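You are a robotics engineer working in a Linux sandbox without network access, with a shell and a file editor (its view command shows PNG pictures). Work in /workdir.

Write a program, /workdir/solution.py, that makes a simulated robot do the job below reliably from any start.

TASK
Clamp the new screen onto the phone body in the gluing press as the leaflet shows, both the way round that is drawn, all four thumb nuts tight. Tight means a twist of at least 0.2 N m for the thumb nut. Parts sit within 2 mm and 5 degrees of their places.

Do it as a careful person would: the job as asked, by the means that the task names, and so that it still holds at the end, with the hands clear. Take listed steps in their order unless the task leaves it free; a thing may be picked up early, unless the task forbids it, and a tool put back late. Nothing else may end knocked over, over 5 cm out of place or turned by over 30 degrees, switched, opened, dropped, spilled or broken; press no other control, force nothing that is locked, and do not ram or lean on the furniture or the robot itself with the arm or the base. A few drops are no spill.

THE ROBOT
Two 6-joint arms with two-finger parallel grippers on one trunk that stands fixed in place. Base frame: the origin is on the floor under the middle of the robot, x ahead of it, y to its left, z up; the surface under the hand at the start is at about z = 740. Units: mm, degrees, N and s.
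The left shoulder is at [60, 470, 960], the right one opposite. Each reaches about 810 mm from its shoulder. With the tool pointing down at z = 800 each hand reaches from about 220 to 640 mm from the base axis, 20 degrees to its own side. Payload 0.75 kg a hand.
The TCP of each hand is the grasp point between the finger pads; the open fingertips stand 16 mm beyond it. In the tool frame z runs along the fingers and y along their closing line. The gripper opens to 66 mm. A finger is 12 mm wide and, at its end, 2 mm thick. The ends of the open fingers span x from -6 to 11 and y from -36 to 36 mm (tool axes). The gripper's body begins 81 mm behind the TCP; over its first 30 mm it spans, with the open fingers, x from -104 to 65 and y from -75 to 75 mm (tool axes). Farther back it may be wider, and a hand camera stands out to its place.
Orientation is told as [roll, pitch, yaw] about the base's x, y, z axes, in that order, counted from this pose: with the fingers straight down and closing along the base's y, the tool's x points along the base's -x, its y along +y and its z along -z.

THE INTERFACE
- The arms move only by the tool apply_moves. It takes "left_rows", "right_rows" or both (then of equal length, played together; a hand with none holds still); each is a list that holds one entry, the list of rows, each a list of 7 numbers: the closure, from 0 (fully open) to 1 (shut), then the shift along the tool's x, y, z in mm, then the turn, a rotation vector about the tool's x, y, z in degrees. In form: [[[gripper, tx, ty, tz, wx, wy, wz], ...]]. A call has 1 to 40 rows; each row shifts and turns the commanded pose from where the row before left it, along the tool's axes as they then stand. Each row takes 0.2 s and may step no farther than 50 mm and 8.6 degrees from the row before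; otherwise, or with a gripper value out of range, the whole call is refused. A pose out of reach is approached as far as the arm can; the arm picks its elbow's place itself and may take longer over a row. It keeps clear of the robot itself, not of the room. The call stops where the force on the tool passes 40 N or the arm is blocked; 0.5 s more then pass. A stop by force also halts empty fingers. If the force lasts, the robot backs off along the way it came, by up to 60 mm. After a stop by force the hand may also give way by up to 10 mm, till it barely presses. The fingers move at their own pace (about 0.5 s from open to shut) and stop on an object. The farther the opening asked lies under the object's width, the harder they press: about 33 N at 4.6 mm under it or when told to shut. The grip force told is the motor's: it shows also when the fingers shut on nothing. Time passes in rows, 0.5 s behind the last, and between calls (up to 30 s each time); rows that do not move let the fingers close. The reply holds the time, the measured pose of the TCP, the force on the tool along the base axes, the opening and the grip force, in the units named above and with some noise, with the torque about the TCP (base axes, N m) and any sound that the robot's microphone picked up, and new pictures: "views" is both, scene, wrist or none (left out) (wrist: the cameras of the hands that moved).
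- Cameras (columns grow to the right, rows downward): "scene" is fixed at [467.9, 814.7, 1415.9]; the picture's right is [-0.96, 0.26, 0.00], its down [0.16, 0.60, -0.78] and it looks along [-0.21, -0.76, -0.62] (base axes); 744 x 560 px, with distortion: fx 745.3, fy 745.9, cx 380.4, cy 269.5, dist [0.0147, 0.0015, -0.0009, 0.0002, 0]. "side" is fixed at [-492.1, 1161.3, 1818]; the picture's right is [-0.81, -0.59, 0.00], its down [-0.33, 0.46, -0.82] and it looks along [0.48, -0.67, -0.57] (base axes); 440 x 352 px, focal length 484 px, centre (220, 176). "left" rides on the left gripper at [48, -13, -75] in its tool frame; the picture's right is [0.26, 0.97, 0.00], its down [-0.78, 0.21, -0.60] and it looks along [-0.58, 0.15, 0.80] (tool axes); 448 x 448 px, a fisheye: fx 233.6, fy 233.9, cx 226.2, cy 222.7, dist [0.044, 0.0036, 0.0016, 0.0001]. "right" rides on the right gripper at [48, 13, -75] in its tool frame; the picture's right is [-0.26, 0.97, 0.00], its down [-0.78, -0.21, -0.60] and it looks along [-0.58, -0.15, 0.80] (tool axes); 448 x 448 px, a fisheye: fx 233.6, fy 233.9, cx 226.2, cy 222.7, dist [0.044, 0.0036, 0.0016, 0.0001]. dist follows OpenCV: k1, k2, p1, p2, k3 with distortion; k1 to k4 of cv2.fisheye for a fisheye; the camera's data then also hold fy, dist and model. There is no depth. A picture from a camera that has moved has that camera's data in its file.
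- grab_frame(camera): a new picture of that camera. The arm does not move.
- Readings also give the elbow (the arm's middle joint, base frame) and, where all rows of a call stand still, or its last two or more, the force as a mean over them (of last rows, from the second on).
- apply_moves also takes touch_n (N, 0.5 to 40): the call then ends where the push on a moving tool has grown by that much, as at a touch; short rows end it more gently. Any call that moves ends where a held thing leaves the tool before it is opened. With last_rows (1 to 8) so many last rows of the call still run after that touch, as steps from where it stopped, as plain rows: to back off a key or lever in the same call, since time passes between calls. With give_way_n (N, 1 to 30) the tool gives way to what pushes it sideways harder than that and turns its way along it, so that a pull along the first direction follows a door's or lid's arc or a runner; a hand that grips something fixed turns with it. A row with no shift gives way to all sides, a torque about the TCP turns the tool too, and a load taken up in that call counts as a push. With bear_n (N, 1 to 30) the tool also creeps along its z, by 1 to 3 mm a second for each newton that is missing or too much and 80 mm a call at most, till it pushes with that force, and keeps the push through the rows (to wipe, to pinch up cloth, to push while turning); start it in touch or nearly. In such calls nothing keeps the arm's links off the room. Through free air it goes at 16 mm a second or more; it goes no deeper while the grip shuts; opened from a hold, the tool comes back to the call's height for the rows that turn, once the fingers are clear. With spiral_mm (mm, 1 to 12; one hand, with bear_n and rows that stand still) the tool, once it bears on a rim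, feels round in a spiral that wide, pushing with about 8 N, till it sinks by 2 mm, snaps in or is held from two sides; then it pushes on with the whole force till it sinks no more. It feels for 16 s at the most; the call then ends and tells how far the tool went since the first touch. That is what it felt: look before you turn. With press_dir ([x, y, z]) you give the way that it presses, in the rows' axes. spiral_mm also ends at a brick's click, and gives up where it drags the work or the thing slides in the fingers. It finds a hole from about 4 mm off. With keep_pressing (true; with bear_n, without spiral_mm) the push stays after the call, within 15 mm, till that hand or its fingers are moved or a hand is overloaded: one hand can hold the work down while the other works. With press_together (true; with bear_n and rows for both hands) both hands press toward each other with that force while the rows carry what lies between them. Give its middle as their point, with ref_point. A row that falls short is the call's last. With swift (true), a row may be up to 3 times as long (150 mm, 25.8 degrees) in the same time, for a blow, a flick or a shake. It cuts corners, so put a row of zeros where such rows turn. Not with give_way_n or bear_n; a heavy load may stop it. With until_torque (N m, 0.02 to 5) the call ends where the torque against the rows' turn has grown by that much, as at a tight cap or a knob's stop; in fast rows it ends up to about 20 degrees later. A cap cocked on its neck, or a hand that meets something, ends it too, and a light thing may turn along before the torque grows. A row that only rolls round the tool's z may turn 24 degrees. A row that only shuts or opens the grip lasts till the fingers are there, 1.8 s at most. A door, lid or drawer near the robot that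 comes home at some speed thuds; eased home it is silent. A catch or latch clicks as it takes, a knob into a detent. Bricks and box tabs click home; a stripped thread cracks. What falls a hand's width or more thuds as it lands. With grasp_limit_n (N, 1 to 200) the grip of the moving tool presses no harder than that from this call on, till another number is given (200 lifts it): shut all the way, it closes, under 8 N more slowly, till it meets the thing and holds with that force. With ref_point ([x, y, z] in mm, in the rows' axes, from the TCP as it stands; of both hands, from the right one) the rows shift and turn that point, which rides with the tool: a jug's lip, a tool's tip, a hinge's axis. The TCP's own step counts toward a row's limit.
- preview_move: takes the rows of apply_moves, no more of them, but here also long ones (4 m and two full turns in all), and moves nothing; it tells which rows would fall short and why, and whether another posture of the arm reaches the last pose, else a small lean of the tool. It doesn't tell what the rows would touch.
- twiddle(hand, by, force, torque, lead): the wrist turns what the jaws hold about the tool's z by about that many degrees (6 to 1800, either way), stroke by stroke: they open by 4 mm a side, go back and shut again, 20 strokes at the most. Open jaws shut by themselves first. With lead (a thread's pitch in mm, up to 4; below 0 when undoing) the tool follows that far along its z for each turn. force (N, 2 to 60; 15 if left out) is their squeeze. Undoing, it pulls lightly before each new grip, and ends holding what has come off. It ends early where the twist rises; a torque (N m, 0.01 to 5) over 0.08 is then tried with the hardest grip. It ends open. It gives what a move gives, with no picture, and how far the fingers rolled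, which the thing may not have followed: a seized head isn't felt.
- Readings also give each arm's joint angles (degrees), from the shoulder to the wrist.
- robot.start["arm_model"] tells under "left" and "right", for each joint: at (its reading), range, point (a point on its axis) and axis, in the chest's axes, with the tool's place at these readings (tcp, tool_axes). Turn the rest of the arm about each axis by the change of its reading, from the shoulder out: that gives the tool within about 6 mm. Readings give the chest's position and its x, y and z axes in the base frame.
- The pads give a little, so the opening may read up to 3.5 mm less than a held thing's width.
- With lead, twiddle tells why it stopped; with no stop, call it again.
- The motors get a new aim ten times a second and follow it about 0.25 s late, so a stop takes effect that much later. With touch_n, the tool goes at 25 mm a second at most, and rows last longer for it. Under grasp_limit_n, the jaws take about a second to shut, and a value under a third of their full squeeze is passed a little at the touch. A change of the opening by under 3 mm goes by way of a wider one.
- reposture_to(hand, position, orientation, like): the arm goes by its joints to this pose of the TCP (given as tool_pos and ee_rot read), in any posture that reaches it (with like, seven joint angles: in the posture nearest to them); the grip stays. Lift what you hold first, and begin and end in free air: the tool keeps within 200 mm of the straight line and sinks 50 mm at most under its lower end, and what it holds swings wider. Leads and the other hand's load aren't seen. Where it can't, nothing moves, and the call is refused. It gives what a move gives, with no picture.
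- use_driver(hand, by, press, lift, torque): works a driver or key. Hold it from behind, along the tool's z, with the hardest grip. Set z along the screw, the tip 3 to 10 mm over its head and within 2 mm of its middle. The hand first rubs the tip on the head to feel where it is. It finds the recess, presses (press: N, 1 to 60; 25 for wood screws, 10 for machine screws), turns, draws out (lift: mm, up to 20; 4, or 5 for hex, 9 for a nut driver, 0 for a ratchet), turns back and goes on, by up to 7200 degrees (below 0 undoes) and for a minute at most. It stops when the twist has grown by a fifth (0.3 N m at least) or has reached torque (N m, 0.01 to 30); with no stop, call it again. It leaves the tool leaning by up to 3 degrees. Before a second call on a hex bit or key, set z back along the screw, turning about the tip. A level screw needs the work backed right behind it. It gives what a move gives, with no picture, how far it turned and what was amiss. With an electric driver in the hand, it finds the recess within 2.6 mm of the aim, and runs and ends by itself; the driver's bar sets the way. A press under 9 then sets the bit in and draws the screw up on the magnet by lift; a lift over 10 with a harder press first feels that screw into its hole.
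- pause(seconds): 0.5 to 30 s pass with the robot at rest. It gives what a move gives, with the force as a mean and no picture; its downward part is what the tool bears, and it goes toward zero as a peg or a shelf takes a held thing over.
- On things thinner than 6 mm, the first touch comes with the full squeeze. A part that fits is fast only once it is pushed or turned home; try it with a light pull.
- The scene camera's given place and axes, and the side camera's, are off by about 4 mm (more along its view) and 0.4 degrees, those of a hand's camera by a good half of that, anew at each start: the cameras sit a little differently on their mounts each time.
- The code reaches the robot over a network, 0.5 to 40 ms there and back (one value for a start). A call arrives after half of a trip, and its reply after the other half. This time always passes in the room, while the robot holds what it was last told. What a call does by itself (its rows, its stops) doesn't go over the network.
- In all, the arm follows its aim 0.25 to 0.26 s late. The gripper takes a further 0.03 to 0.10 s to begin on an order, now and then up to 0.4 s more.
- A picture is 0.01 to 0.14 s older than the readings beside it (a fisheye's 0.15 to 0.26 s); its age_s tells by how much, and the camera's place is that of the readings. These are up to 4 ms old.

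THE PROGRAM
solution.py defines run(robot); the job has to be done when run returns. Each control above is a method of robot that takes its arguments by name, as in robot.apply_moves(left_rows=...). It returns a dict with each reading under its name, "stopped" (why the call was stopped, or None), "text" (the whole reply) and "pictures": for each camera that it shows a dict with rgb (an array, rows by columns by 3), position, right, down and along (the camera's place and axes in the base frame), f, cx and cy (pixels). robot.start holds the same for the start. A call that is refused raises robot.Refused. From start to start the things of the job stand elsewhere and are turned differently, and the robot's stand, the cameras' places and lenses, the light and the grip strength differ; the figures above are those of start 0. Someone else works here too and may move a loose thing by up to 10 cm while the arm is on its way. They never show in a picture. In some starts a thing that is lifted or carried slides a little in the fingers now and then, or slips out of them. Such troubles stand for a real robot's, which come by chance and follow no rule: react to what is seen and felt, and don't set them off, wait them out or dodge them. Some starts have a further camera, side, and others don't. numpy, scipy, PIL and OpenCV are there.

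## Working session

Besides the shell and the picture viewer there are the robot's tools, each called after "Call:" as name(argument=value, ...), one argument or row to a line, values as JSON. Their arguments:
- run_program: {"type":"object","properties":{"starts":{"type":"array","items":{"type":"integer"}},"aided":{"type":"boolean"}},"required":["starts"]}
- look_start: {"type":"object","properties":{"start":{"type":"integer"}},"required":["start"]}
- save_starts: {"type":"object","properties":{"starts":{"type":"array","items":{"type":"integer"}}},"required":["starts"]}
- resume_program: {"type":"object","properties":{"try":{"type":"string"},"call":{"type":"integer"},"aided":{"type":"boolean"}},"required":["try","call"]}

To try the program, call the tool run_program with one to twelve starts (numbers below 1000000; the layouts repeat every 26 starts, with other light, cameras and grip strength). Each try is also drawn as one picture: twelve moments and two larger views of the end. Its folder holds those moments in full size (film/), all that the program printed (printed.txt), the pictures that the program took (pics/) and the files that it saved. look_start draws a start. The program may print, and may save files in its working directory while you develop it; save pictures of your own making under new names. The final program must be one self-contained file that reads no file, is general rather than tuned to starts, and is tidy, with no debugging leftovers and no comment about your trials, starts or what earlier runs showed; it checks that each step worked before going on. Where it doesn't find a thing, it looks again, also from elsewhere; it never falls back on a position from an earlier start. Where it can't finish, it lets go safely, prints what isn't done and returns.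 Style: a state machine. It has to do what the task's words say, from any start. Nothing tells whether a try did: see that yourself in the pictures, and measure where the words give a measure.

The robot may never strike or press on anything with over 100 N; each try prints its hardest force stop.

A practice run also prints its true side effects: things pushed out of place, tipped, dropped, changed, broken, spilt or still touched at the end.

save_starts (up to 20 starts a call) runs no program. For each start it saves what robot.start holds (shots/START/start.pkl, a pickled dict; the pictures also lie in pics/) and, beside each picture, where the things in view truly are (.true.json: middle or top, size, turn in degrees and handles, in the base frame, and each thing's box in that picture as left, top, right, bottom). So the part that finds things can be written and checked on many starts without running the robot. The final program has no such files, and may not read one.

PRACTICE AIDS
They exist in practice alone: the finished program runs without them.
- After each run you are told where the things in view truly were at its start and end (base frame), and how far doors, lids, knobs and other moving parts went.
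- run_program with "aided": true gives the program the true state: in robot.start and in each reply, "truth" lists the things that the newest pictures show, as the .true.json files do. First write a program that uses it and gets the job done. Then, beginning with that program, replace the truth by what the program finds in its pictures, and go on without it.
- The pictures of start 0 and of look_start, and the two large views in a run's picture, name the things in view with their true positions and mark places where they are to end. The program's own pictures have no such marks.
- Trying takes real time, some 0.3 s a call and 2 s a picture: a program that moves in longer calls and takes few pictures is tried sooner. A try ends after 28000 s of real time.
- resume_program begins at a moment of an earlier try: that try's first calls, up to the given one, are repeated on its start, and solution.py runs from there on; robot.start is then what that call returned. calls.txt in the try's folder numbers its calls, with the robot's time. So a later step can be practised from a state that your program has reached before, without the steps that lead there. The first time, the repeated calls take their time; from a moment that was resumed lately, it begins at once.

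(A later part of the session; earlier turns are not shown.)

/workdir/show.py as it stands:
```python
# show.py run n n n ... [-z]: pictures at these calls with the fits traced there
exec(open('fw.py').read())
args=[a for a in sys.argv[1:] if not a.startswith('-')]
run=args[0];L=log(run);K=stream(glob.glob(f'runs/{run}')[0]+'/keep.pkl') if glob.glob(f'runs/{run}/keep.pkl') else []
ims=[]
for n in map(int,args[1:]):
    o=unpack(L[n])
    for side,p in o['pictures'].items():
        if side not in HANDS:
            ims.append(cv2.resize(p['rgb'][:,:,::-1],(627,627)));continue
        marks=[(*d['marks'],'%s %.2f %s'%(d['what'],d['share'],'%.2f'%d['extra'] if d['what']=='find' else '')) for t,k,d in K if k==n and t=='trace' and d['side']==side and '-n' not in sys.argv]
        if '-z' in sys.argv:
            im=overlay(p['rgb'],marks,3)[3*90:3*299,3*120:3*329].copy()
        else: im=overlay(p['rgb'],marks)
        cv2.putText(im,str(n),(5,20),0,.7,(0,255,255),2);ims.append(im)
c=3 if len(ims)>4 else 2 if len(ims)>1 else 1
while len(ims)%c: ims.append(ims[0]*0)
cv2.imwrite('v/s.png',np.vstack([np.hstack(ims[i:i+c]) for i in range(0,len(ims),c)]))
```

View /workdir/v/s.png

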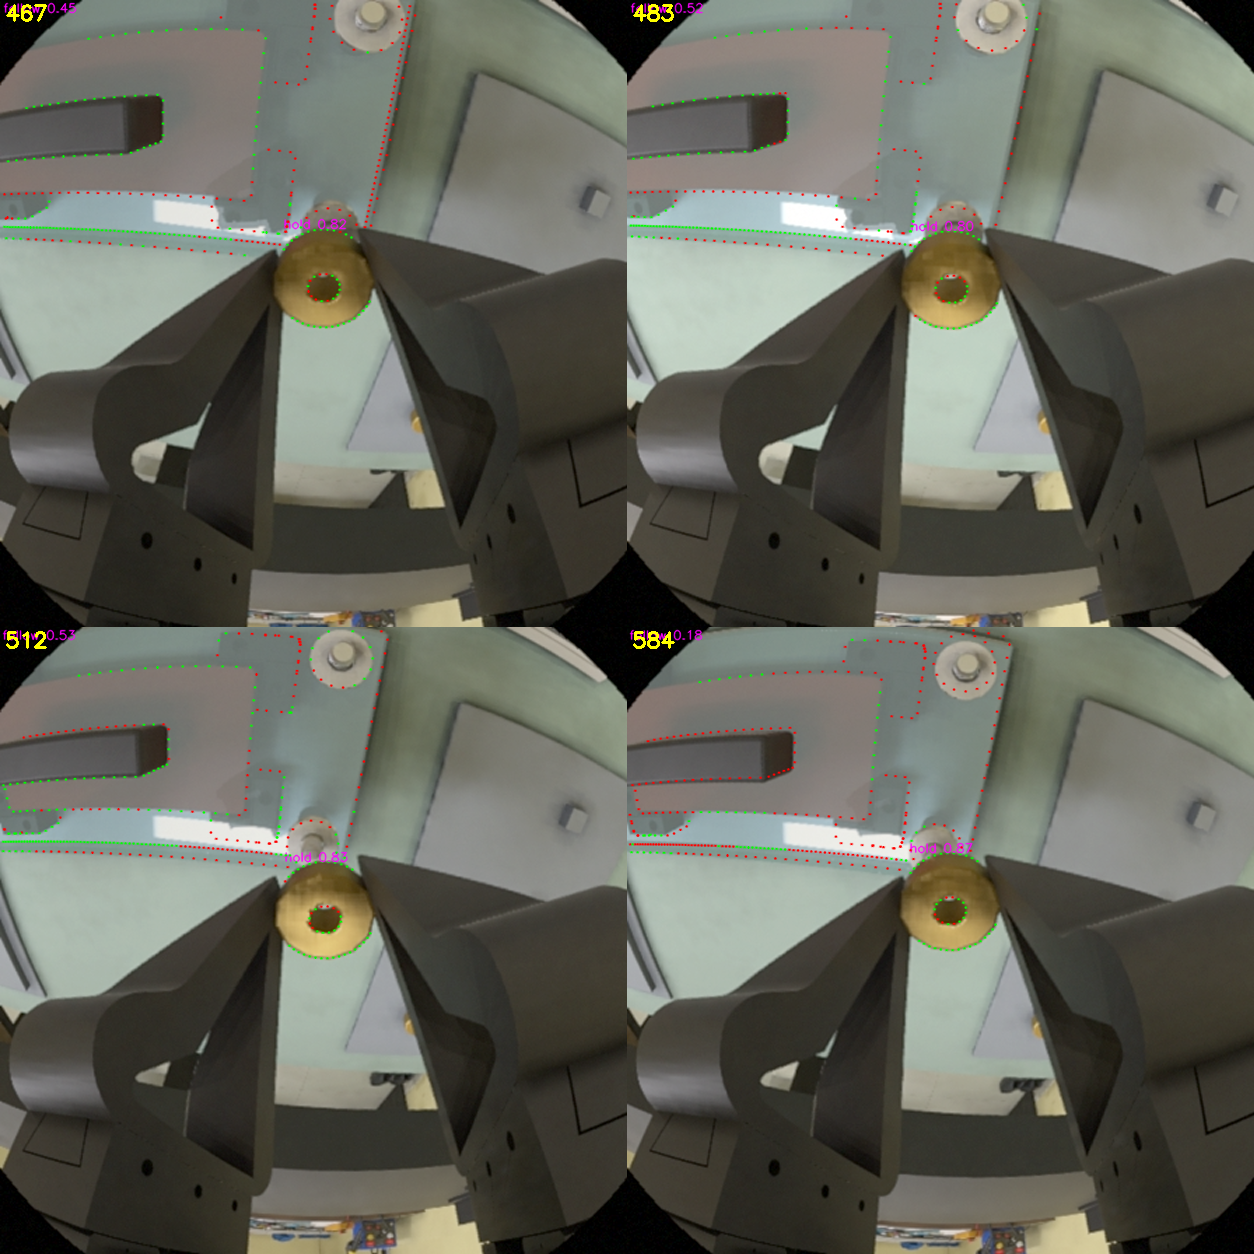

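```bash
cd /workdir && cat src/b_view.py src/d_world.py
```

```text
# ---------------------------------------------------------------- pictures

def ring(radius, z, n=24, centre=(0, 0)):
    a = (np.arange(n) + 0.5) * 2 * np.pi / n
    return np.c_[centre[0] + radius * np.cos(a), centre[1] + radius * np.sin(a), np.full(n, float(z))]


# One finger as convex pieces in the tool's frame, y counted from its gripping face.
FINGER_PIECES = (
    np.array([(-2, 0, 16.3), (7, 0, 16.8), (7.5, 2.4, 16.8), (-2, 2.2, 16.3), (9.2, 4.7, 12), (15.7, 18.1, -20),
              (17, 22, -36), (17, 5, -36), (-27, 6.6, -55), (-27, 26, -55)]),
    np.array([(x, y, z) for x, z, _ in ring(10, 0, 10, (17.5, -45)) for y in (4.5, 28)]),
    np.array([(x, y, z) for x, z in ((-24, -54), (20, -50), (20, -74), (-24, -74)) for y in (5.5, 27)]),
)


def fingers(opening):
    return [(piece + (0, opening / 2, 0)) * (1, s, 1) for piece in FINGER_PIECES for s in (1, -1)]


def grown(image, by):
    """An image with its high values spread by so many pixels, or its low ones if by is negative."""
    disc = cv2.getStructuringElement(cv2.MORPH_ELLIPSE, (2 * abs(by) + 1,) * 2)
    return (cv2.dilate if by > 0 else cv2.erode)(image, disc)


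def lattice(reach, gap, heights=(0,)):
    steps = np.arange(-(reach // gap), reach // gap + 1) * gap
    return np.array(list(itertools.product(steps, steps, heights)))


@functools.lru_cache(4)
def fisheye_rays(shape, fx, fy, cx, cy, d):
    """The direction that each pixel looks in."""
    x, y = np.meshgrid((np.arange(shape[1]) - cx) / fx, (np.arange(shape[0]) - cy) / fy)
    t = r = np.hypot(x, y) + 1e-9
    for _ in range(6):
        s = t * t
        t = r / (1 + s * (d[0] + s * (d[1] + s * (d[2] + s * d[3]))))
    return np.dstack([x / r * np.sin(t), y / r * np.sin(t), np.cos(t)])


def colours(rgb):
    """Lightness, green against red and green against blue; shadows leave the last two alone."""
    r, g, b = cv2.split(rgb)
    return cv2.merge([(r + 2 * g + b - 24) / 10.2, 100 * np.log(g / r), 100 * np.log(g / b)])


@dataclass
class Edges:
    """Points on a thing's edges, the way to the outside there, and the step in colour that way."""
    point: np.ndarray
    along: np.ndarray
    outward: np.ndarray
    step: np.ndarray

    @staticmethod
    def of(point, along, outward, step):
        return Edges(*(np.broadcast_to(np.asarray(v, float), (len(point), 3)) for v in (point, along, outward, step)))

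    @staticmethod
    def join(parts):
        return Edges(*(np.concatenate(column) for column in zip(*(vars(p).values() for p in parts))))

    def __getitem__(self, keep):
        return Edges(*(v[keep] for v in vars(self).values()))

    def moved(self, T, step):
        return Edges.of(carry(T, self.point), self.along @ T[:3, :3].T, self.outward @ T[:3, :3].T, step)


@dataclass
class Fit:
    """A thing's pose in a camera's frame, how well it is known, and how well the edges agree."""
    X: np.ndarray
    info: np.ndarray
    share: float
    count: int


class View:
    """One picture of a hand's fisheye camera."""

    def __init__(self, side, reply):
        self.side = side
        self.lens = reply["pictures"][side]
        self.read = read_pose(side, reply)
        self.opening = reply[side + "_opening"]
        self.either_way = False
        self.rgb = cv2.GaussianBlur(self.lens["rgb"].astype(np.float32), (0, 0), 0.6) + 6
        self.colour = colours(self.rgb)
        self.free = np.zeros(self.colour.shape[:2], np.uint8)
        cv2.circle(self.free, (int(self.lens["cx"]), int(self.lens["cy"])), 256, 1, -1)
        self.free[:2] = self.free[:, :2] = self.free[:, -2:] = self.free[405:] = 0
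        self.slopes = [cv2.GaussianBlur(cv2.Sobel(self.colour, cv2.CV_32F, *d) / 8, (0, 0), 1.2) for d in ((1, 0), (0, 1))]

    def project(self, q):
        c, d = self.lens, self.lens["dist"]
        r = np.hypot(q[..., 0], q[..., 1]) + 1e-9
        t = np.arctan2(r, q[..., 2])
        s = t * t
        k = t * (1 + s * (d[0] + s * (d[1] + s * (d[2] + s * d[3])))) / r
        return np.stack([c["f"] * q[..., 0] * k + c["cx"], c["fy"] * q[..., 1] * k + c["cy"]], -1)

    def rays(self):
        c = self.lens
        return fisheye_rays(self.free.shape, c["f"], c["fy"], c["cx"], c["cy"], tuple(c["dist"]))

    @staticmethod
    def sample(image, uv, mode=cv2.INTER_LINEAR):
        shape = uv.shape[:-1]
        grid = uv.reshape(-1, shape[-1], 2).astype(np.float32)
        return cv2.remap(image, grid, None, mode).reshape(shape + image.shape[2:])

    def outline(self, X, pieces):
        """The pixels that these convex pieces cover."""
        mask = np.zeros_like(self.free)
        for piece in pieces:
            q = carry(X, piece)
            q = np.vstack([q] + [(w * q[:, None] + (1 - w) * q).reshape(-1, 3) for w in (0.25, 0.5)][:2 * (len(q) < 30)])
            q = q[q[:, 2] > 0.25 * np.linalg.norm(q, axis=1)]
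            if len(q) > 2:
                hull = cv2.convexHull(np.round(self.project(q) * 16).astype(np.int32))
                cv2.fillConvexPoly(mask, hull, 1, shift=4)
        return mask

    def without(self, X, pieces, margin=2):
        """This view with what the pieces cover left out."""
        view = copy.copy(self)
        view.free = self.free & (1 - grown(self.outline(X, pieces), margin))
        return view

    def normals(self, X, edges):
        """Where the edges' points fall in the picture, and the way to the outside there."""
        q, R = carry(X, edges.point), X[:3, :3]
        uv = self.project(q)
        t = unit(self.project(q + 0.05 * edges.along @ R.T) - uv)
        n = np.c_[-t[:, 1], t[:, 0]]
        out = self.project(q + 0.05 * edges.outward @ R.T) - uv
        return uv, n * np.where((out * n).sum(1) < 0, -1, 1)[:, None]

    def power(self, slope, step):
        """How well a slope in colour agrees with the step that is looked for."""
        return np.linalg.norm(slope * step, axis=-1) if self.either_way else (slope * step).sum(-1)

    def find_edges(self, uv, n, edges, reach):
        """The likeliest step in colour within reach of each point, across its edge."""
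        k = np.arange(-reach - 1.5, reach + 1.51, 0.5)
        t = np.c_[n[:, 1], -n[:, 0]]
        grid = (uv[:, None, None] + n[:, None, None] * k[:, None]
                + t[:, None, None] * np.array([-1.0, 0.0, 1.0])[:, None, None])
        rgb = self.sample(self.rgb, grid, cv2.INTER_CUBIC).mean(1)
        tint = 100 * rgb / np.maximum(rgb.mean(1, keepdims=True), 6)
        colour = np.dstack([rgb @ (1, 2, 1) / 10.2, tint @ (-1, 1, 0), tint @ (0, 1, -1)])
        free = self.sample(self.free, grid[:, 1], cv2.INTER_NEAREST) > 0
        power = self.power((colour[:, 4:] - colour[:, :-4]) / 2, edges.step[:, None])
        before, here, after, k = power[:, :-2], power[:, 1:-1], power[:, 2:], k[3:-3]
        peak = (here >= after) & (here > before) & (here > 1) & free[:, 4:-2] & free[:, 2:-4]
        merit = peak * np.sqrt(np.abs(here)) * np.exp(-0.5 * (k / (0.8 * reach)) ** 2)
        best = np.arange(len(uv)), merit.argmax(1)
        curve = np.minimum(before[best] - 2 * here[best] + after[best], -1e-6)
        offset = k[best[1]] + 0.25 * (before[best] - after[best]) / curve
        return uv + n * offset[:, None], merit[best] > 0

    def search(self, model, starts, shifts):
        """Of these poses, each moved by these shifts in its own frame, the one whose edges show best."""
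        best = -np.inf, starts[0]
        for X in starts:
            edges = model(inv(X)[:3, 3])
            edges = edges[::max(1, len(edges.point) // 80)]
            n = self.normals(X, edges)[1]
            uv = self.project(carry(X, edges.point + shifts[:, None]))
            power = self.power(self.sample(self.slopes[0], uv) * n[:, :1] + self.sample(self.slopes[1], uv) * n[:, 1:], edges.step)
            score = np.where(self.sample(self.free, uv, cv2.INTER_NEAREST), np.clip(power, -0.5, 2), 0.4).mean(1)
            if score.max() > best[0]:
                best = score.max(), X @ pose(p=shifts[score.argmax()])
        return best[1]

    def fit(self, model, X0, cov, start=None, reaches=(6, 4, 3, 2, 2)):
        """Move a thing from start till its edges lie on the picture's, held back by the belief X0, cov."""
        X = X0 if start is None else start
        prior = np.linalg.inv(cov)
        for reach in reaches:
            edges = model(inv(X)[:3, 3])
            if len(edges.point):
                edges = edges[self.sample(self.free, self.project(carry(X, edges.point)), cv2.INTER_NEAREST) > 0]
            if len(edges.point) < 8:
                return Fit(X0, np.zeros((6, 6)), 0.0, 0)
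            uv, n = self.normals(X, edges)
            target, found = self.find_edges(uv, n, edges, reach)
            for width in (0.5, 0.3, 0.25):
                q = carry(X, edges.point)
                uv = self.project(q)
                slope = np.stack([((self.project(q + 0.01 * X[:3, j]) - uv) * n).sum(1) * 100 for j in range(3)], 1)
                J = np.c_[slope, np.cross(edges.point, slope)]
                miss = ((target - uv) * n).sum(1)
                weight = found / (1 + (miss / (reach * width)) ** 2) ** 2
                info = (J.T * weight) @ J
                X = X @ motion(np.linalg.solve(info + prior, J.T @ (weight * miss) - prior @ motion_of(inv(X0) @ X)))
        agree = found & (np.abs(miss) < 0.8)
        fit = Fit(X, info, agree.mean(), int(agree.sum()))
        self.debug = fit.debug = (uv, agree, miss, edges, n, target, found)  # DEV
        return fit


# ---------------------------------------------------------------- where things are

class World:
    """A Kalman filter over each arm's errors, the press's pose, and the pose of the one thing in question.

    An arm's error is an offset in each joint, and a small wander of the tool that fades as the arm moves.
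    """
    OFFSETS = np.array([0.7, 0.7, 0.7, 2.2, 2.2, 2.2]) * DEG
    WANDER = spread(0.8, 0.8, 0.8, 0.35, 0.35, 0.35)
    SLOT = {"left": slice(0, 12), "right": slice(12, 24), "press": slice(24, 30), "thing": slice(30, 36)}

    def __init__(self):
        self.mount = {side: nominal_mount(side) for side in HANDS}
        self.error = {side: np.zeros(12) for side in HANDS}
        self.last = {side: None for side in HANDS}
        self.pose = {"press": np.eye(4), "thing": np.eye(4)}
        self.cov = np.zeros((36, 36))
        for side in HANDS:
            k = self.SLOT[side].start
            self.cov[k:k + 6, k:k + 6] = np.diag(self.OFFSETS ** 2)
            self.cov[k + 6:k + 12, k + 6:k + 12] = self.WANDER

    def true(self, side, read):
        """Where the tool is when the motors read this pose."""
        return forward(side, joints(side, read) + self.error[side][:6])[0] @ motion(self.error[side][6:])

    def reading(self, side, T):
        """The joint angles that the motors read when the tool is at T."""
        return joints(side, T @ inv(motion(self.error[side][6:]))) - self.error[side][:6]

    def camera(self, view):
        return self.true(view.side, view.read) @ self.mount[view.side]

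    def calibrate(self, view):
        """Find how the camera sits on its mount from the fingers' outline."""
        fit = view.fit(finger_outline(view.opening), inv(nominal_mount(view.side)), spread(2, 2, 2.5, 0.15, 0.15, 0.15),
                       reaches=(12, 8, 5, 3, 2, 2))
        if fit.share > 0.6:
            self.mount[view.side] = inv(fit.X)
        return fit.share > 0.6

    def travel(self, side, read):
        """Let the tool's wander fade over the way that the arm has gone."""
        if self.last[side] is not None:
            step = motion_of(inv(self.last[side]) @ read)
            keep = np.exp(-np.linalg.norm(step[:3]) / 500 - np.linalg.norm(step[3:]) / 1.5 - 0.01)
            k = slice(self.SLOT[side].start + 6, self.SLOT[side].stop)
            self.error[side][6:] *= keep
            self.cov[k] *= keep
            self.cov[:, k] *= keep
            self.cov[k, k] += (1 - keep ** 2) * self.WANDER
        self.last[side] = read

    def suppose(self, slot, T, cov):
        k = self.SLOT[slot]
        self.pose[slot] = T
        self.cov[k] = self.cov[:, k] = 0
        self.cov[k, k] = cov

    def respin(self, slot, angle):
        """Turn the frame of a round thing about its own axis."""
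        k, A = self.SLOT[slot], adjoint(pose(rz(-angle)))
        self.pose[slot] = self.pose[slot] @ pose(rz(angle))
        self.cov[k] = A @ self.cov[k]
        self.cov[:, k] = self.cov[:, k] @ A.T

    def doubt(self, slot, cov):
        self.cov[self.SLOT[slot], self.SLOT[slot]] += cov

    def expect(self, view, slot):
        """A thing's pose in the camera's frame, its covariance, and its derivative by the state."""
        side = view.side
        tool = self.true(side, view.read)
        back = -adjoint(inv(self.pose[slot]) @ tool)
        H = np.zeros((6, 36))
        H[:, self.SLOT[side]] = np.hstack([back @ forward(side, joints(side, view.read))[1], back])
        H[:, self.SLOT[slot]] = np.eye(6)
        X = inv(tool @ self.mount[side]) @ self.pose[slot]
        return X, H @ self.cov @ H.T + spread(0.1, 0.1, 0.15, 0.04, 0.04, 0.04), H

    def absorb(self, view, slot, fit):
        X0, S, H = self.expect(view, slot)
        Si = np.linalg.inv(S)
        gain = self.cov @ H.T @ Si
        change = gain @ motion_of(inv(X0) @ fit.X)
        self.cov = self.cov - gain @ (S - np.linalg.inv(fit.info + Si)) @ gain.T
        self.cov = (self.cov + self.cov.T) / 2
        for side in HANDS:
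            self.error[side] = self.error[side] + change[self.SLOT[side]]
        for name in self.pose:
            self.pose[name] = self.pose[name] @ motion(change[self.SLOT[name]])
```

```bash
cd /workdir && cat src/f_find.py src/c_shapes.py
```

```text
# ---------------------------------------------------------------- what is on the table

# Colours as lightness in per cent of the table's, and as the two tints less the table's.
TINTS = {
    "black": lambda L, a, b: L < 55,
    "brass": lambda L, a, b: (b > 34) & (a < -16) & (a > -75),
    "white": lambda L, a, b: (L > 108) & (np.abs(b + 2) < 13) & (a < -8) & (a > -28),
    "red": lambda L, a, b: (a < -60) & (b < 35),
    "orange": lambda L, a, b: (a < -55) & (b > 38),
    "green": lambda L, a, b: (a > 26) & (b > 12),
    "floor": lambda L, a, b: (L > 58) & (L < 112) & (a > -13) & (a < 8) & (b > -18) & (b < 7),
}
CELL, CORNER, CELLS = 2.0, np.array([100.0, -700.0]), (700, 450)
LEAFLET_SLOPE, WALL_DEPTH = np.tan(55 * DEG), 170.0
STAND_FRONT, STAND_TOP = 195.0, 825.0


def cells(points):
    """The column and row of each point in a map of the table."""
    return np.clip(np.round((points[..., :2] - CORNER) / CELL), 0, (CELLS[1] - 1, CELLS[0] - 1)).astype(np.int32)


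@dataclass
class Find:
    """A thing seen in a picture: the guess that the fit began from, and how its colour fills and surrounds it."""
    thing: Thing
    guess: np.ndarray
    doubt: np.ndarray
    fit: Fit
    inside: float
    around: float


class Bench:
    """The loose parts, the parts that are in the press, and the leaflets that stand behind them."""

    def __init__(self, world):
        self.world = world
        self.loose, self.placed = [], {}
        self.table_colour, self.calibrated = {}, {}
        self.paper, self.floor = np.zeros(CELLS, np.uint8), np.zeros(CELLS, np.uint8)

    @property
    def press(self):
        return self.world.pose["press"]

    def see(self, view):
        """Ready a picture for use: leave out the fingers, and measure its colours against the table's."""
        side = view.side
        if not self.calibrated.get(side) and view.opening > WIDE - 3:
            self.calibrated[side] = self.world.calibrate(view)
        view = view.without(inv(self.world.mount[side]), fingers(view.opening))
        if side not in self.table_colour:
            ground, usable, _ = self.ground(view, TABLE)
            colour = view.colour[usable & (np.abs(ground[..., 0] - 430) < 180)]
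            green = (colour[:, 0] > 30) & (np.abs(colour[:, 1] - 18) < 12) & (np.abs(colour[:, 2] - 9) < 14)
            self.table_colour[side] = np.median(colour[green], axis=0)
        L, a, b = self.table_colour[side]
        view.tints = 100 * view.colour[..., 0] / L, view.colour[..., 1] - a, view.colour[..., 2] - b
        return view

    def ground(self, view, z):
        """Where each pixel's ray meets this height, whether it does so steeply enough, and the area it covers."""
        camera = self.world.camera(view)
        rays = view.rays() @ camera[:3, :3].T
        steep, height = np.maximum(-rays[..., 2], 0.05), camera[2, 3] - z
        return (camera[:3, 3] + rays * (height / steep)[..., None], (view.free > 0) & (steep > 0.4),
                (height / view.lens["f"]) ** 2 / steep ** 3)

    def chart(self, view):
        """Enter leaflets and bare table in the map; gives the view without the leaflets."""
        ground, usable, area = self.ground(view, TABLE)
        spots = cells(ground)
        count, label = cv2.connectedComponents(grown((TINTS["white"](*view.tints) & usable).astype(np.uint8), 1))
        paper = np.zeros(CELLS, np.uint8)
        for k in np.flatnonzero(np.bincount(label.ravel(), (area * usable).ravel(), count)[1:] > 7000) + 1:
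            sheet = (label == k) & usable
            if np.median(ground[sheet][:, 0]) > 520:
                cv2.fillConvexPoly(paper, cv2.convexHull(spots[sheet]), 1)
        view = copy.copy(view)
        view.free = view.free & (1 - paper[spots[..., 1], spots[..., 0]])
        bare = spots[grown((TINTS["floor"](*view.tints) & usable).astype(np.uint8) & view.free, -1) > 0]
        self.floor[bare[:, 1], bare[:, 0]] = 1
        self.paper |= paper
        return view

    def backdrop(self):
        """The heights of the leaflets, and of the wall in the gap between them."""
        rows = np.flatnonzero(self.paper.any(1))
        if len(rows) < 20:
            return np.full(CELLS, TABLE - 5, np.float32)
        front = self.paper[rows].argmax(1)
        lines = [(np.percentile(front - k * rows, 15), k) for k in np.arange(-0.2, 0.2, 0.01)]
        start, k = max(lines, key=lambda line: (np.abs(front - line[0] - line[1] * rows - 1) < 3).sum())
        row, column = np.indices(CELLS)
        depth = CELL * (column - start - k * row)
        lane = np.clip(np.round(row + k * depth / CELL), 0, CELLS[0] - 1).astype(int)
        bare = self.floor.copy()
        for thing in self.loose:
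            cv2.circle(bare, cells(thing.pose[:3, 3]).tolist(), 11, 1, -1)
        near = (depth > 16) & (depth < 50)
        gap = (np.bincount(lane[near], bare[near], CELLS[0]) > 4).astype(np.uint8)[:, None]
        gap = grown(grown(grown(gap, 8), -24), 16)[lane, 0] & (depth < WALL_DEPTH)
        return np.where((depth > 0) & (gap == 0), TABLE + depth * LEAFLET_SLOPE, TABLE - 5).astype(np.float32)

    def heights(self, but=()):
        """A map of how high everything stands, with small margins; but lists loose things and places to leave out."""
        heights = grown(self.backdrop(), 3)
        heights[:, :cells(np.array([STAND_FRONT, 0]))[0]] = STAND_TOP
        standing = ([(PRESS, self.press)] + [(t.kind, self.press @ t.pose) for place, t in self.placed.items() if place not in but]
                    + [(t.kind, t.pose) for t in self.loose if t not in but])
        pieces = [carry(T, piece) for kind, T in standing for piece in kind.pieces]
        things = np.zeros(CELLS, np.float32)
        for piece in sorted(pieces, key=lambda piece: piece[:, 2].max()):
            cv2.fillConvexPoly(things, cv2.convexHull(cells(piece)), float(piece[:, 2].max()))
        return np.maximum(heights, things)

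    @staticmethod
    def patch_match(view, kind, X):
        """How well the kind's colour fills its patch at this pose, and how far it runs on round the patch."""
        tinted, patch = TINTS[kind.tint](*view.tints), view.outline(X, kind.patch)
        inside, around = grown(patch, -1) & view.free, (grown(patch, 5) - grown(patch, 2)) & view.free
        return (tinted[inside > 0].mean(), tinted[around > 0].mean()) if inside.any() and around.any() else (0.0, 0.0)

    def examine(self, view, kind, mark, reach, rest, fallen=False):
        """A find of a thing whose patch lies within reach of this point of the room; a fallen one may lie askew."""
        back = inv(self.world.camera(view))
        about = lambda R, point: pose(R, point - R @ kind.mark)
        gap = max(3, 300 / kind.radius) * DEG
        turns = np.arange(0, kind.period or gap, gap)
        X = view.search(kind, [back @ about(rz(a), mark) for a in turns], lattice(reach, 2.5))
        T = inv(back) @ X
        mark, R = carry(T, kind.mark), T[:3, :3]
        ray = (mark - inv(back)[:3, 3]) / (mark[2] - inv(back)[2, 3])
        level = [back @ about(R @ rz(a * gap), mark + ray * dz) for a in ((-0.7, 0, 0.7) if kind.period else (0,))
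                 for dz in ((-5, 0, 5) if kind.small else (-14, -7, 0, 7, 14))]
        X = view.search(kind, level, lattice(3, 1.5))
        T, doubt, fit = self.weigh(view, kind, X, rest, 0.7)
        askew = []
        if kind.small and fit.share < (0.9 if np.linalg.norm(X[:3, 3]) < 220 else 0.65 * (kind is NUT or fallen)):
            askew = [back @ about(turn(lean * DEG * axis) @ R, mark)
                     for axis in ring(1, 0, 12) for lean in ((43, 25) if kind is NUT else (15,))]
        elif fallen and not kind.small:
            askew = [X @ motion(np.array([0, 0, dz, roll * DEG, pitch * DEG, yaw * DEG])) for dz, roll, pitch, yaw
                     in itertools.product((-6, 0, 6), (-10, 0, 10), (-10, -5, 0, 5, 10), (-3, 0, 3))]
        if askew:
            other = self.weigh(view, kind, view.search(kind, askew, lattice(3 if kind.small else 6, 1.5)), rest, 10)
            if other[2].share > fit.share + 0.12 and (lean_of(inv(back) @ other[2].X) > 7 * DEG or not kind.small):
                T, doubt, fit = other
        inside, around = self.patch_match(view, kind, fit.X)
        trace(view, "find", kind, fit, inside - around)  # DEV
        merit = fit.share + inside - around - np.linalg.norm(fit.X[:3, 3]) / 1000
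        return Find(Thing(kind, inv(back) @ fit.X, merit, fallen), T, doubt, fit, inside, around)

    def weigh(self, view, kind, X, rest, lean):
        """Fit a thing from this start, knowing only about how high it rests and how far it may lean."""
        T = self.world.camera(view) @ X
        T[2, 3] = rest
        doubt = spread(15, 15, 0.2, 0.1, 0.1, 6) if kind is PRESS else spread(15, 15, 5, lean, lean, 6 if kind.period else 0.01)
        self.world.suppose("thing", T, doubt)
        X0, S, _ = self.world.expect(view, "thing")
        return T, doubt, view.fit(kind, X0, S, X, (4, 3, 2, 2) if lean < 1 or kind.small else (7, 5, 4, 3, 2, 2))

    def find(self, view, kind, raised=0):
        """The things of this kind that the view shows, the clearest first; fallen ones are sought raised by so much."""
        rest = kind.rest + raised
        ground, usable, area = self.ground(view, rest + kind.mark[2])
        count, label = cv2.connectedComponents((TINTS[kind.tint](*view.tints) & usable).astype(np.uint8))
        total, finds = np.bincount(label.ravel(), area.ravel(), count), []
        for k in np.flatnonzero((total[1:] > kind.area[0]) & (total[1:] < kind.area[1])) + 1:
            mark = np.average(ground[label == k], 0, area[label == k])
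            if 180 < mark[0] < 800 and abs(mark[1]) < 600:
                find = self.examine(view, kind, mark, 18 if kind in (PAD, PLATE) else 5, rest, raised > 0)
                match = find.inside - find.around
                if find.fit.count > 20 and find.fit.share > 0.55 and match > 0.5 and find.fit.share + match > 1.3:
                    finds.append(find)
        return sorted(finds, key=lambda find: -find.thing.merit)

    def locate(self, view, thing):
        """A find of a listed thing from close by, or None."""
        kind = thing.kind
        find = self.examine(view, kind, carry(thing.pose, kind.mark), 23, max(thing.pose[2, 3], kind.rest), thing.fallen)
        if find.fit.count > 30 and find.fit.share > 0.55 and (find.fit.share + find.inside > 1.35 or find.fit.share > 0.8):
            return find
        return next((find for find in self.find(view, kind) if apart(find.thing.pose, thing.pose) < 32), None)

    def adopt(self, view, slot, find):
        """Follow this find from now on."""
        self.world.suppose(slot, find.guess, find.doubt)
        self.world.absorb(view, slot, find.fit)

    def gather(self, view, kinds, raised=(0,)):
        """List the things that the view shows, if they rest on something; tells whether any was new."""
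        known = len(self.loose)
        heights = self.heights(but=[thing for thing in self.loose if thing.kind in kinds])
        for kind, by in itertools.product(kinds, raised):
            for find in self.find(view, kind, by):
                (column, row), r = cells(find.thing.pose[:3, 3]), int(kind.radius / CELL)
                around = heights[max(row - r, 0):row + r, max(column - r, 0):column + r]
                if heights[row, column] - 8 < find.thing.pose[2, 3] < (around.max() + 20 if by else np.inf):
                    self.enter(find.thing)
        return len(self.loose) > known

    def enter(self, thing):
        """List a loose part, unless it is listed from a better picture or lies in the press."""
        near = lambda T: apart(T, thing.pose) < 0.5 * thing.kind.radius + 22
        if any(t.kind is thing.kind and near(self.press @ t.pose) for t in self.placed.values()):
            return
        same = [t for t in self.loose if t.kind is thing.kind and near(t.pose)]
        thing.pose[2, 3] = max(thing.pose[2, 3], thing.kind.rest - 2)
        if all(t.merit < thing.merit for t in same):
            self.loose = [t for t in self.loose if t not in same] + [thing]

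    def follow(self, view, slot, kind):
        """Look for a thing where it is expected, and take in what is seen."""
        X0, S, _ = self.world.expect(view, slot)
        reach = np.clip(3 * np.sqrt(S[0, 0] + S[1, 1]), 4, 18)
        swing = min(3 * np.sqrt(S[5, 5]), 8 * DEG) * (kind.period > 0)
        starts = [X0 @ pose(rz(a)) for a in np.linspace(-swing, swing, 1 + 2 * int(swing * kind.radius / 2))]
        X = view.search(kind, starts if len(starts) > 1 else [X0], lattice(reach, 1.5, (-reach / 3, 0, reach / 3)))
        fit = view.fit(kind, X0, S, X, (4, 3, 2, 2))
        trace(view, "follow", kind, fit, motion_of(inv(X0) @ fit.X))  # DEV
        if fit.share < (0.38 if fit.count > 90 and slot == "press" else 0.55) or fit.count < 20:
            return False
        self.world.absorb(view, slot, fit)
        return True


# ---------------------------------------------------------------- what the things look like

def stations(a, b, gap):
    a, b = np.asarray(a, float), np.asarray(b, float)
    n = max(1, round(np.linalg.norm(b - a) / gap))
    return a + (b - a) * ((np.arange(n) + 0.5) / n)[:, None]


def drawn(corners, gap, step):
    """The edges of a level figure whose corners run anticlockwise."""
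    corners = np.asarray(corners, float)
    return Edges.join([Edges.of(stations(a, b, gap), unit(b - a), np.cross(unit(b - a), UP), step)
                       for a, b in zip(corners, np.roll(corners, -1, 0))])


def flat(*figures):
    """A shape whose edges are the same from everywhere."""
    edges = Edges.join(figures)
    return lambda eye: edges


def oblong(length, width, z, radius=0.0, centre=(0, 0)):
    """The corners of a level rectangle, rounded by radius."""
    arc = np.linspace(0, np.pi / 2, 4) if radius else np.zeros(1)
    return np.array([(centre[0] + sx * (length / 2 - radius) + radius * np.cos(a + k * np.pi / 2),
                      centre[1] + sy * (width / 2 - radius) + radius * np.sin(a + k * np.pi / 2), z)
                     for k, (sx, sy) in enumerate(((1, 1), (-1, 1), (-1, -1), (1, -1))) for a in arc])


def prism(corners, height):
    return np.vstack([corners, corners + height * UP])


def planes_of(piece):
    return np.unique(ConvexHull(piece).equations.round(5), axis=0)


def crossing(planes, points, eye, margin=0.0):
    """How far along the sight from each point to the eye it leaves a convex piece; -inf where it misses it."""
    rate, height = unit(eye - points) @ planes[:, :3].T + 1e-9, points @ planes[:, :3].T + planes[:, 3] - margin
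    enter = np.where(rate < 0, -height / rate, -np.inf).max(1)
    leave = np.where(rate > 0, -height / rate, np.inf).min(1)
    return np.where(enter < leave, leave, -np.inf)


class Shape:
    """A thing made of convex pieces, with marks on its top faces; its origin is on its underside."""

    def __init__(self, pieces, gap, step, marks=()):
        self.pieces = [np.asarray(piece, float) for piece in pieces]
        self.marks = list(marks)
        self.planes = [planes_of(piece) for piece in self.pieces]
        edges, faces, owner = [], [], []
        for k, piece in enumerate(self.pieces):
            hull = ConvexHull(piece)
            for i, neighbours in enumerate(hull.neighbors):
                for corner, j in enumerate(neighbours):
                    n1, n2 = hull.equations[i, :3], hull.equations[j, :3]
                    if i < j and n1 @ n2 < 0.999:
                        a, b = piece[np.delete(hull.simplices[i], corner)]
                        points = stations(a, b, gap)
                        edges.append(Edges.of(points, unit(b - a), unit(n1 + n2), step))
                        faces += [(n1, n2)] * len(points)
                        owner += [k] * len(points)
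        self.edges, self.faces, self.owner = Edges.join(edges), np.array(faces), np.array(owner)

    def __call__(self, eye):
        """The outline and the marks as seen from eye."""
        facing = (self.faces * (eye - self.edges.point)[:, None]).sum(2) > 0
        rim = facing[:, 0] != facing[:, 1]
        edges, owner = self.edges[rim], self.owner[rim]
        sight = unit(eye - edges.point)
        beside = edges.point + 0.5 * unit(edges.outward - sight * (sight * edges.outward).sum(1)[:, None])
        clear = np.ones(len(owner), bool)
        for k, planes in enumerate(self.planes if len(self.planes) > 1 else ()):
            clear &= np.isinf(crossing(planes, beside, eye)) | (owner == k)
        return Edges.join([edges[clear]] + [mark[unit(eye - mark.point)[:, 2] > 0.3] for mark in self.marks])


def finger_outline(opening):
    """The fingers' outline where it stands against the room, in the tool's frame."""
    lines = (((-2.55, 0.34, 13.0), (-25.05, 6.52, -50.0), 2.5, (-1, -1, 0)),
             ((7.0, 0.05, 16.7), (-2.0, -0.05, 16.15), 1.1, (0, -1, 1)),
             ((15.67, 18.14, -20.0), (9.18, 4.67, 12.0), 1.7, (1, 1, 1)))
    parts = []
    for s in (1, -1):
        for a, b, gap, outward in lines:
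            a, b = (np.add(v, (0, opening / 2, 0)) * (1, s, 1) for v in (a, b))
            parts.append(Edges.of(stations(a, b, gap), unit(b - a), np.multiply(outward, (1, s, 1)), (0.4, 0, 0)))
    return flat(*parts)
```

```bash
cd /workdir && grep -v "aim\|lower\|feel\|follow press\|STATE choose\|STATE grasp\|STATE check\|STATE approach\|   grip \|turned\|back" runs/016_start24/notes.txt | awk '$1>=395' | cut -c1-135 | head -70
```

```text
396 657s    first stroke 22 [ 0.31  0.14 -0.19] 0.01
397 658s    pulled up 0.22 24.50
397 658s    seated [  4.49   1.38  -8.11   1.04   0.66 156.54]
400 660s    check thumb nut 0.93 69 [ 0.36 -0.63  7.03  0.62  0.3  -0.  ]
400 660s STATE screw
400 660s    stroke of 44 left lean 0 [ 92.  -34.3]
402 670s    check thumb nut 0.76 56 [ 0.37 -0.9   7.01  0.42  0.47 -0.  ]
420 699s    check thumb nut 0.69 43 [ 0.47 -0.69  5.18  0.42  0.68 -0.  ]
434 727s    check thumb nut 0.70 44 [ 0.56 -0.91  3.75  0.53  0.51 -0.  ]
442 744s    stopped stopped in row 5 (left hand): the held thing left the tool; the commanded pose is now the measured one
442 744s TROUBLE the left arm was stopped: stopped in row 5 (left hand): the held thing left the tool; the commanded pose is now the me
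442 744s STATE recover
445 746s STATE screw
445 746s    stroke of 44 left lean 0 [ 92.  -34.3]
446 750s    check thumb nut 0.84 62 [ 1.33  1.35  1.46 -0.66  1.01 -0.  ]
453 761s    stopped stopped in row 12 (left hand): the torque grew by the amount asked; the commanded pose is now the measured one
453 761s    snug -0.02 71.03
456 764s    check thumb nut 0.01 1 [-0.    0.   -0.04 -0.   -0.   -0.  ]
457 766s plan thumb nut [ 648.77 -224.03  741.  ] right cost 15.9 lean 39 width 26 place [92.  34.3]
459 775s    stopped stopped in row 17 (right hand): the force on the tool passed its limit at 43 N (the readings are from after the sto
459 775s TROUBLE the right arm was stopped: stopped in row 17 (right hand): the force on the tool passed its limit at 43 N (the reading
459 775s STATE recover
462 778s plan thumb nut [ 648.77 -224.03  741.  ] right cost 15.9 lean 39 width 26 place [92.  34.3]
463 780s    stopped stopped in row 6 (right hand): the force on the tool passed its limit at 45 N (the readings are from after the stop
463 780s TROUBLE the right arm was stopped: stopped in row 6 (right hand): the force on the tool passed its limit at 45 N (the readings
463 780s STATE recover
466 783s plan thumb nut [ 648.77 -224.03  741.  ] right cost 15.9 lean 39 width 26 place [92.  34.3]
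467 785s    stopped stopped in row 6 (right hand): the force on the tool passed its limit at 57 N (the readings are from after the stop
467 785s TROUBLE the right arm was stopped: stopped in row 6 (right hand): the force on the tool passed its limit at 57 N (the readings
467 785s STATE recover
470 788s plan thumb nut [ 648.77 -224.03  741.  ] right cost 16.3 lean 39 width 26 place [92.  34.3]
471 796s    stopped stopped in row 36 (right hand): the force on the tool passed its limit at 40 N (the readings are from after the sto
471 796s TROUBLE the right arm was stopped: stopped in row 36 (right hand): the force on the tool passed its limit at 40 N (the reading
471 796s STATE recover
474 799s plan thumb nut [ 648.77 -224.03  741.  ] right cost 17.9 lean 39 width 26 place [92.  34.3]
475 808s    stopped stopped in row 35 (right hand): the force on the tool passed its limit at 40 N (the readings are from after the sto
475 808s TROUBLE the right arm was stopped: stopped in row 35 (right hand): the force on the tool passed its limit at 40 N (the reading
475 808s STATE recover
478 810s plan thumb nut [ 662.76 -163.58  741.  ] right cost 18.1 lean 39 width 26 spot [268.77  50.65]
479 814s    found off by [-1.93  8.85 -2.57] lean 0
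479 814s plan thumb nut [ 660.83 -154.73  738.43] right cost 11.7 lean 33 width 26 place [92.  34.3]
480 816s    follow thumb nut 0.87 71 [ 2.14 -3.27  0.49  0.2  -0.17 -0.18]
490 826s    gripped 25.90 [-1.13  0.94 -1.23  0.2  -0.27  0.01]
491 827s    hold thumb nut 0.85 50 [ 0.07 -0.14  2.62 -0.42  0.57  0.03]
491 827s STATE insert
492 833s    hold thumb nut 0.62 34 [-0.85 -0.36  0.59  0.71 -1.37  0.02]
492 833s STATE seek_press
493 840s    hold thumb nut 0.79 45 [-0.59 -0.34  0.07 -1.22  2.04  0.01]
494 841s    hold thumb nut 0.88 50 [-0.13 -0.03  0.06 -0.13  0.19  0.  ]
495 842s    hold thumb nut 0.89 51 [-0.09 -0.05  0.02 -0.06  0.08  0.  ]
495 842s STATE lay_down
500 851s    laid at [-1.39 -0.44 -1.51 -0.18  0.23 -0.28]
503 853s plan thumb nut [ 663.01 -157.18  741.95] right cost 18.1 lean 39 width 26 spot [268.77  50.65]
504 857s    found off by [ 3.19 -0.1  -2.29] lean 0
504 857s plan thumb nut [ 666.2  -157.28  739.66] left cost 1000.0 lean 0 width 26 place [-92.   34.3]
504 857s TROUBLE the thumb nut is out of reach
504 857s STATE recover
506 860s plan thumb nut [ 648.77 -224.03  741.  ] right cost 18.2 lean 39 width 26 place [92.  34.3]
507 868s    found off by [12.14 13.79  2.25] lean 20
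507 868s plan thumb nut [ 660.91 -210.24  743.25] right cost 10.3 lean 21 width 26 place [92.  34.3]
508 876s    follow thumb nut 0.42 31 [-0.16  1.24 -1.73  1.18 -0.19  0.  ]
508 876s TROUBLE the thumb nut is not where it was
508 876s STATE recover
510 878s plan thumb nut [ 660.91 -210.24  743.25] right cost 11.9 lean 21 width 26 place [92.  34.3]
511 887s    found off by [-3.49  2.01 -0.2 ] lean 0
511 887s plan thumb nut [ 657.42 -208.23  743.05] right cost 12.7 lean 27 width 26 place [92.  34.3]
512 890s    follow thumb nut 0.80 51 [-0.73  1.24  1.59 -0.14 -0.02  0.01]
519 896s    gripped 24.80 [-0.12  0.64 -0.57  0.13  0.09  0.05]
520 897s    hold thumb nut 0.91 43 [-0.4   0.12 -1.8  -0.13 -0.44 -0.  ]
520 897s STATE insert
```

```bash
cd /workdir && grep -v "aim\|lower\|feel\|STATE choose\|STATE grasp\|STATE check\|STATE approach" runs/016_start24/notes.txt | awk '$1>=420 && $1<=457' | cut -c1-125 | head -50; python show.py 016_start24 434 446 456 492
```

```text
420 699s    follow press 0.49 144 [ 1.98 -3.57 -0.23 -0.32 -0.31 -0.07]
420 699s    check thumb nut 0.69 43 [ 0.47 -0.69  5.18  0.42  0.68 -0.  ]
420 699s    back 5.18 [-4.54 -2.98  1.5  -0.66  0.27  0.06]
422 702s    grip 25.60 [ 1.24 -2.36  2.35 -0.85 -0.51 -0.09]
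423 707s    turned 0.02 [ 0.25 -1.93 -0.46 -0.04 -0.97  0.67] [ 6.28 -1.37  3.02]
426 712s    back 4.06 [-1.01 -2.9   4.29 -0.36 -0.33 -0.04]
430 717s    grip 26.20 [ 4.14  2.43 -0.16 -0.34 -0.46  0.32]
431 721s    turned -0.04 [ 0.63 -1.96 -0.45 -0.04 -0.16  0.28] [4.56 1.65 0.64]
434 727s    follow press 0.47 137 [ 1.76 -4.09 -0.61 -0.47 -0.48 -0.3 ]
434 727s    check thumb nut 0.70 44 [ 0.56 -0.91  3.75  0.53  0.51 -0.  ]
434 727s    back 3.75 [-4.56 -2.14  0.88 -0.37  0.31 -0.32]
436 730s    grip 24.50 [ 1.18  1.01  0.65 -0.28 -0.27 -0.3 ]
437 734s    turned 0.00 [ 0.06 -2.2  -0.14 -0.22 -0.65  0.45] [ 3.23 -0.17  1.36]
440 740s    back 2.63 [ 1.57  1.35  0.53  0.11 -0.11  0.31]
441 741s    grip 25.60 [-2.2  -1.8   0.13  0.1  -0.13 -0.48]
442 744s    stopped stopped in row 5 (left hand): the held thing left the tool; the commanded pose is now the measured one
442 744s TROUBLE the left arm was stopped: stopped in row 5 (left hand): the held thing left the tool; the commanded pose is 
442 744s STATE recover
445 746s STATE screw
445 746s    stroke of 44 left lean 0 [ 92.  -34.3]
446 750s    follow press 0.43 113 [ 4.86  0.17 -0.68  0.42 -0.92  0.6 ]
446 750s    check thumb nut 0.84 62 [ 1.33  1.35  1.46 -0.66  1.01 -0.  ]
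452 757s    grip 26.10 [-0.71 -2.43  0.94 -0.25 -0.37 -0.44]
453 761s    stopped stopped in row 12 (left hand): the torque grew by the amount asked; the commanded pose is now the measure
453 761s    snug -0.02 71.03
456 764s    follow press 0.07 16 [ 2.5   0.52 -0.63 -0.01 -0.33 -0.3 ]
456 764s    check thumb nut 0.01 1 [-0.    0.   -0.04 -0.   -0.   -0.  ]
457 766s plan thumb nut [ 648.77 -224.03  741.  ] right cost 15.9 lean 39 width 26 place [92.  34.3]
```

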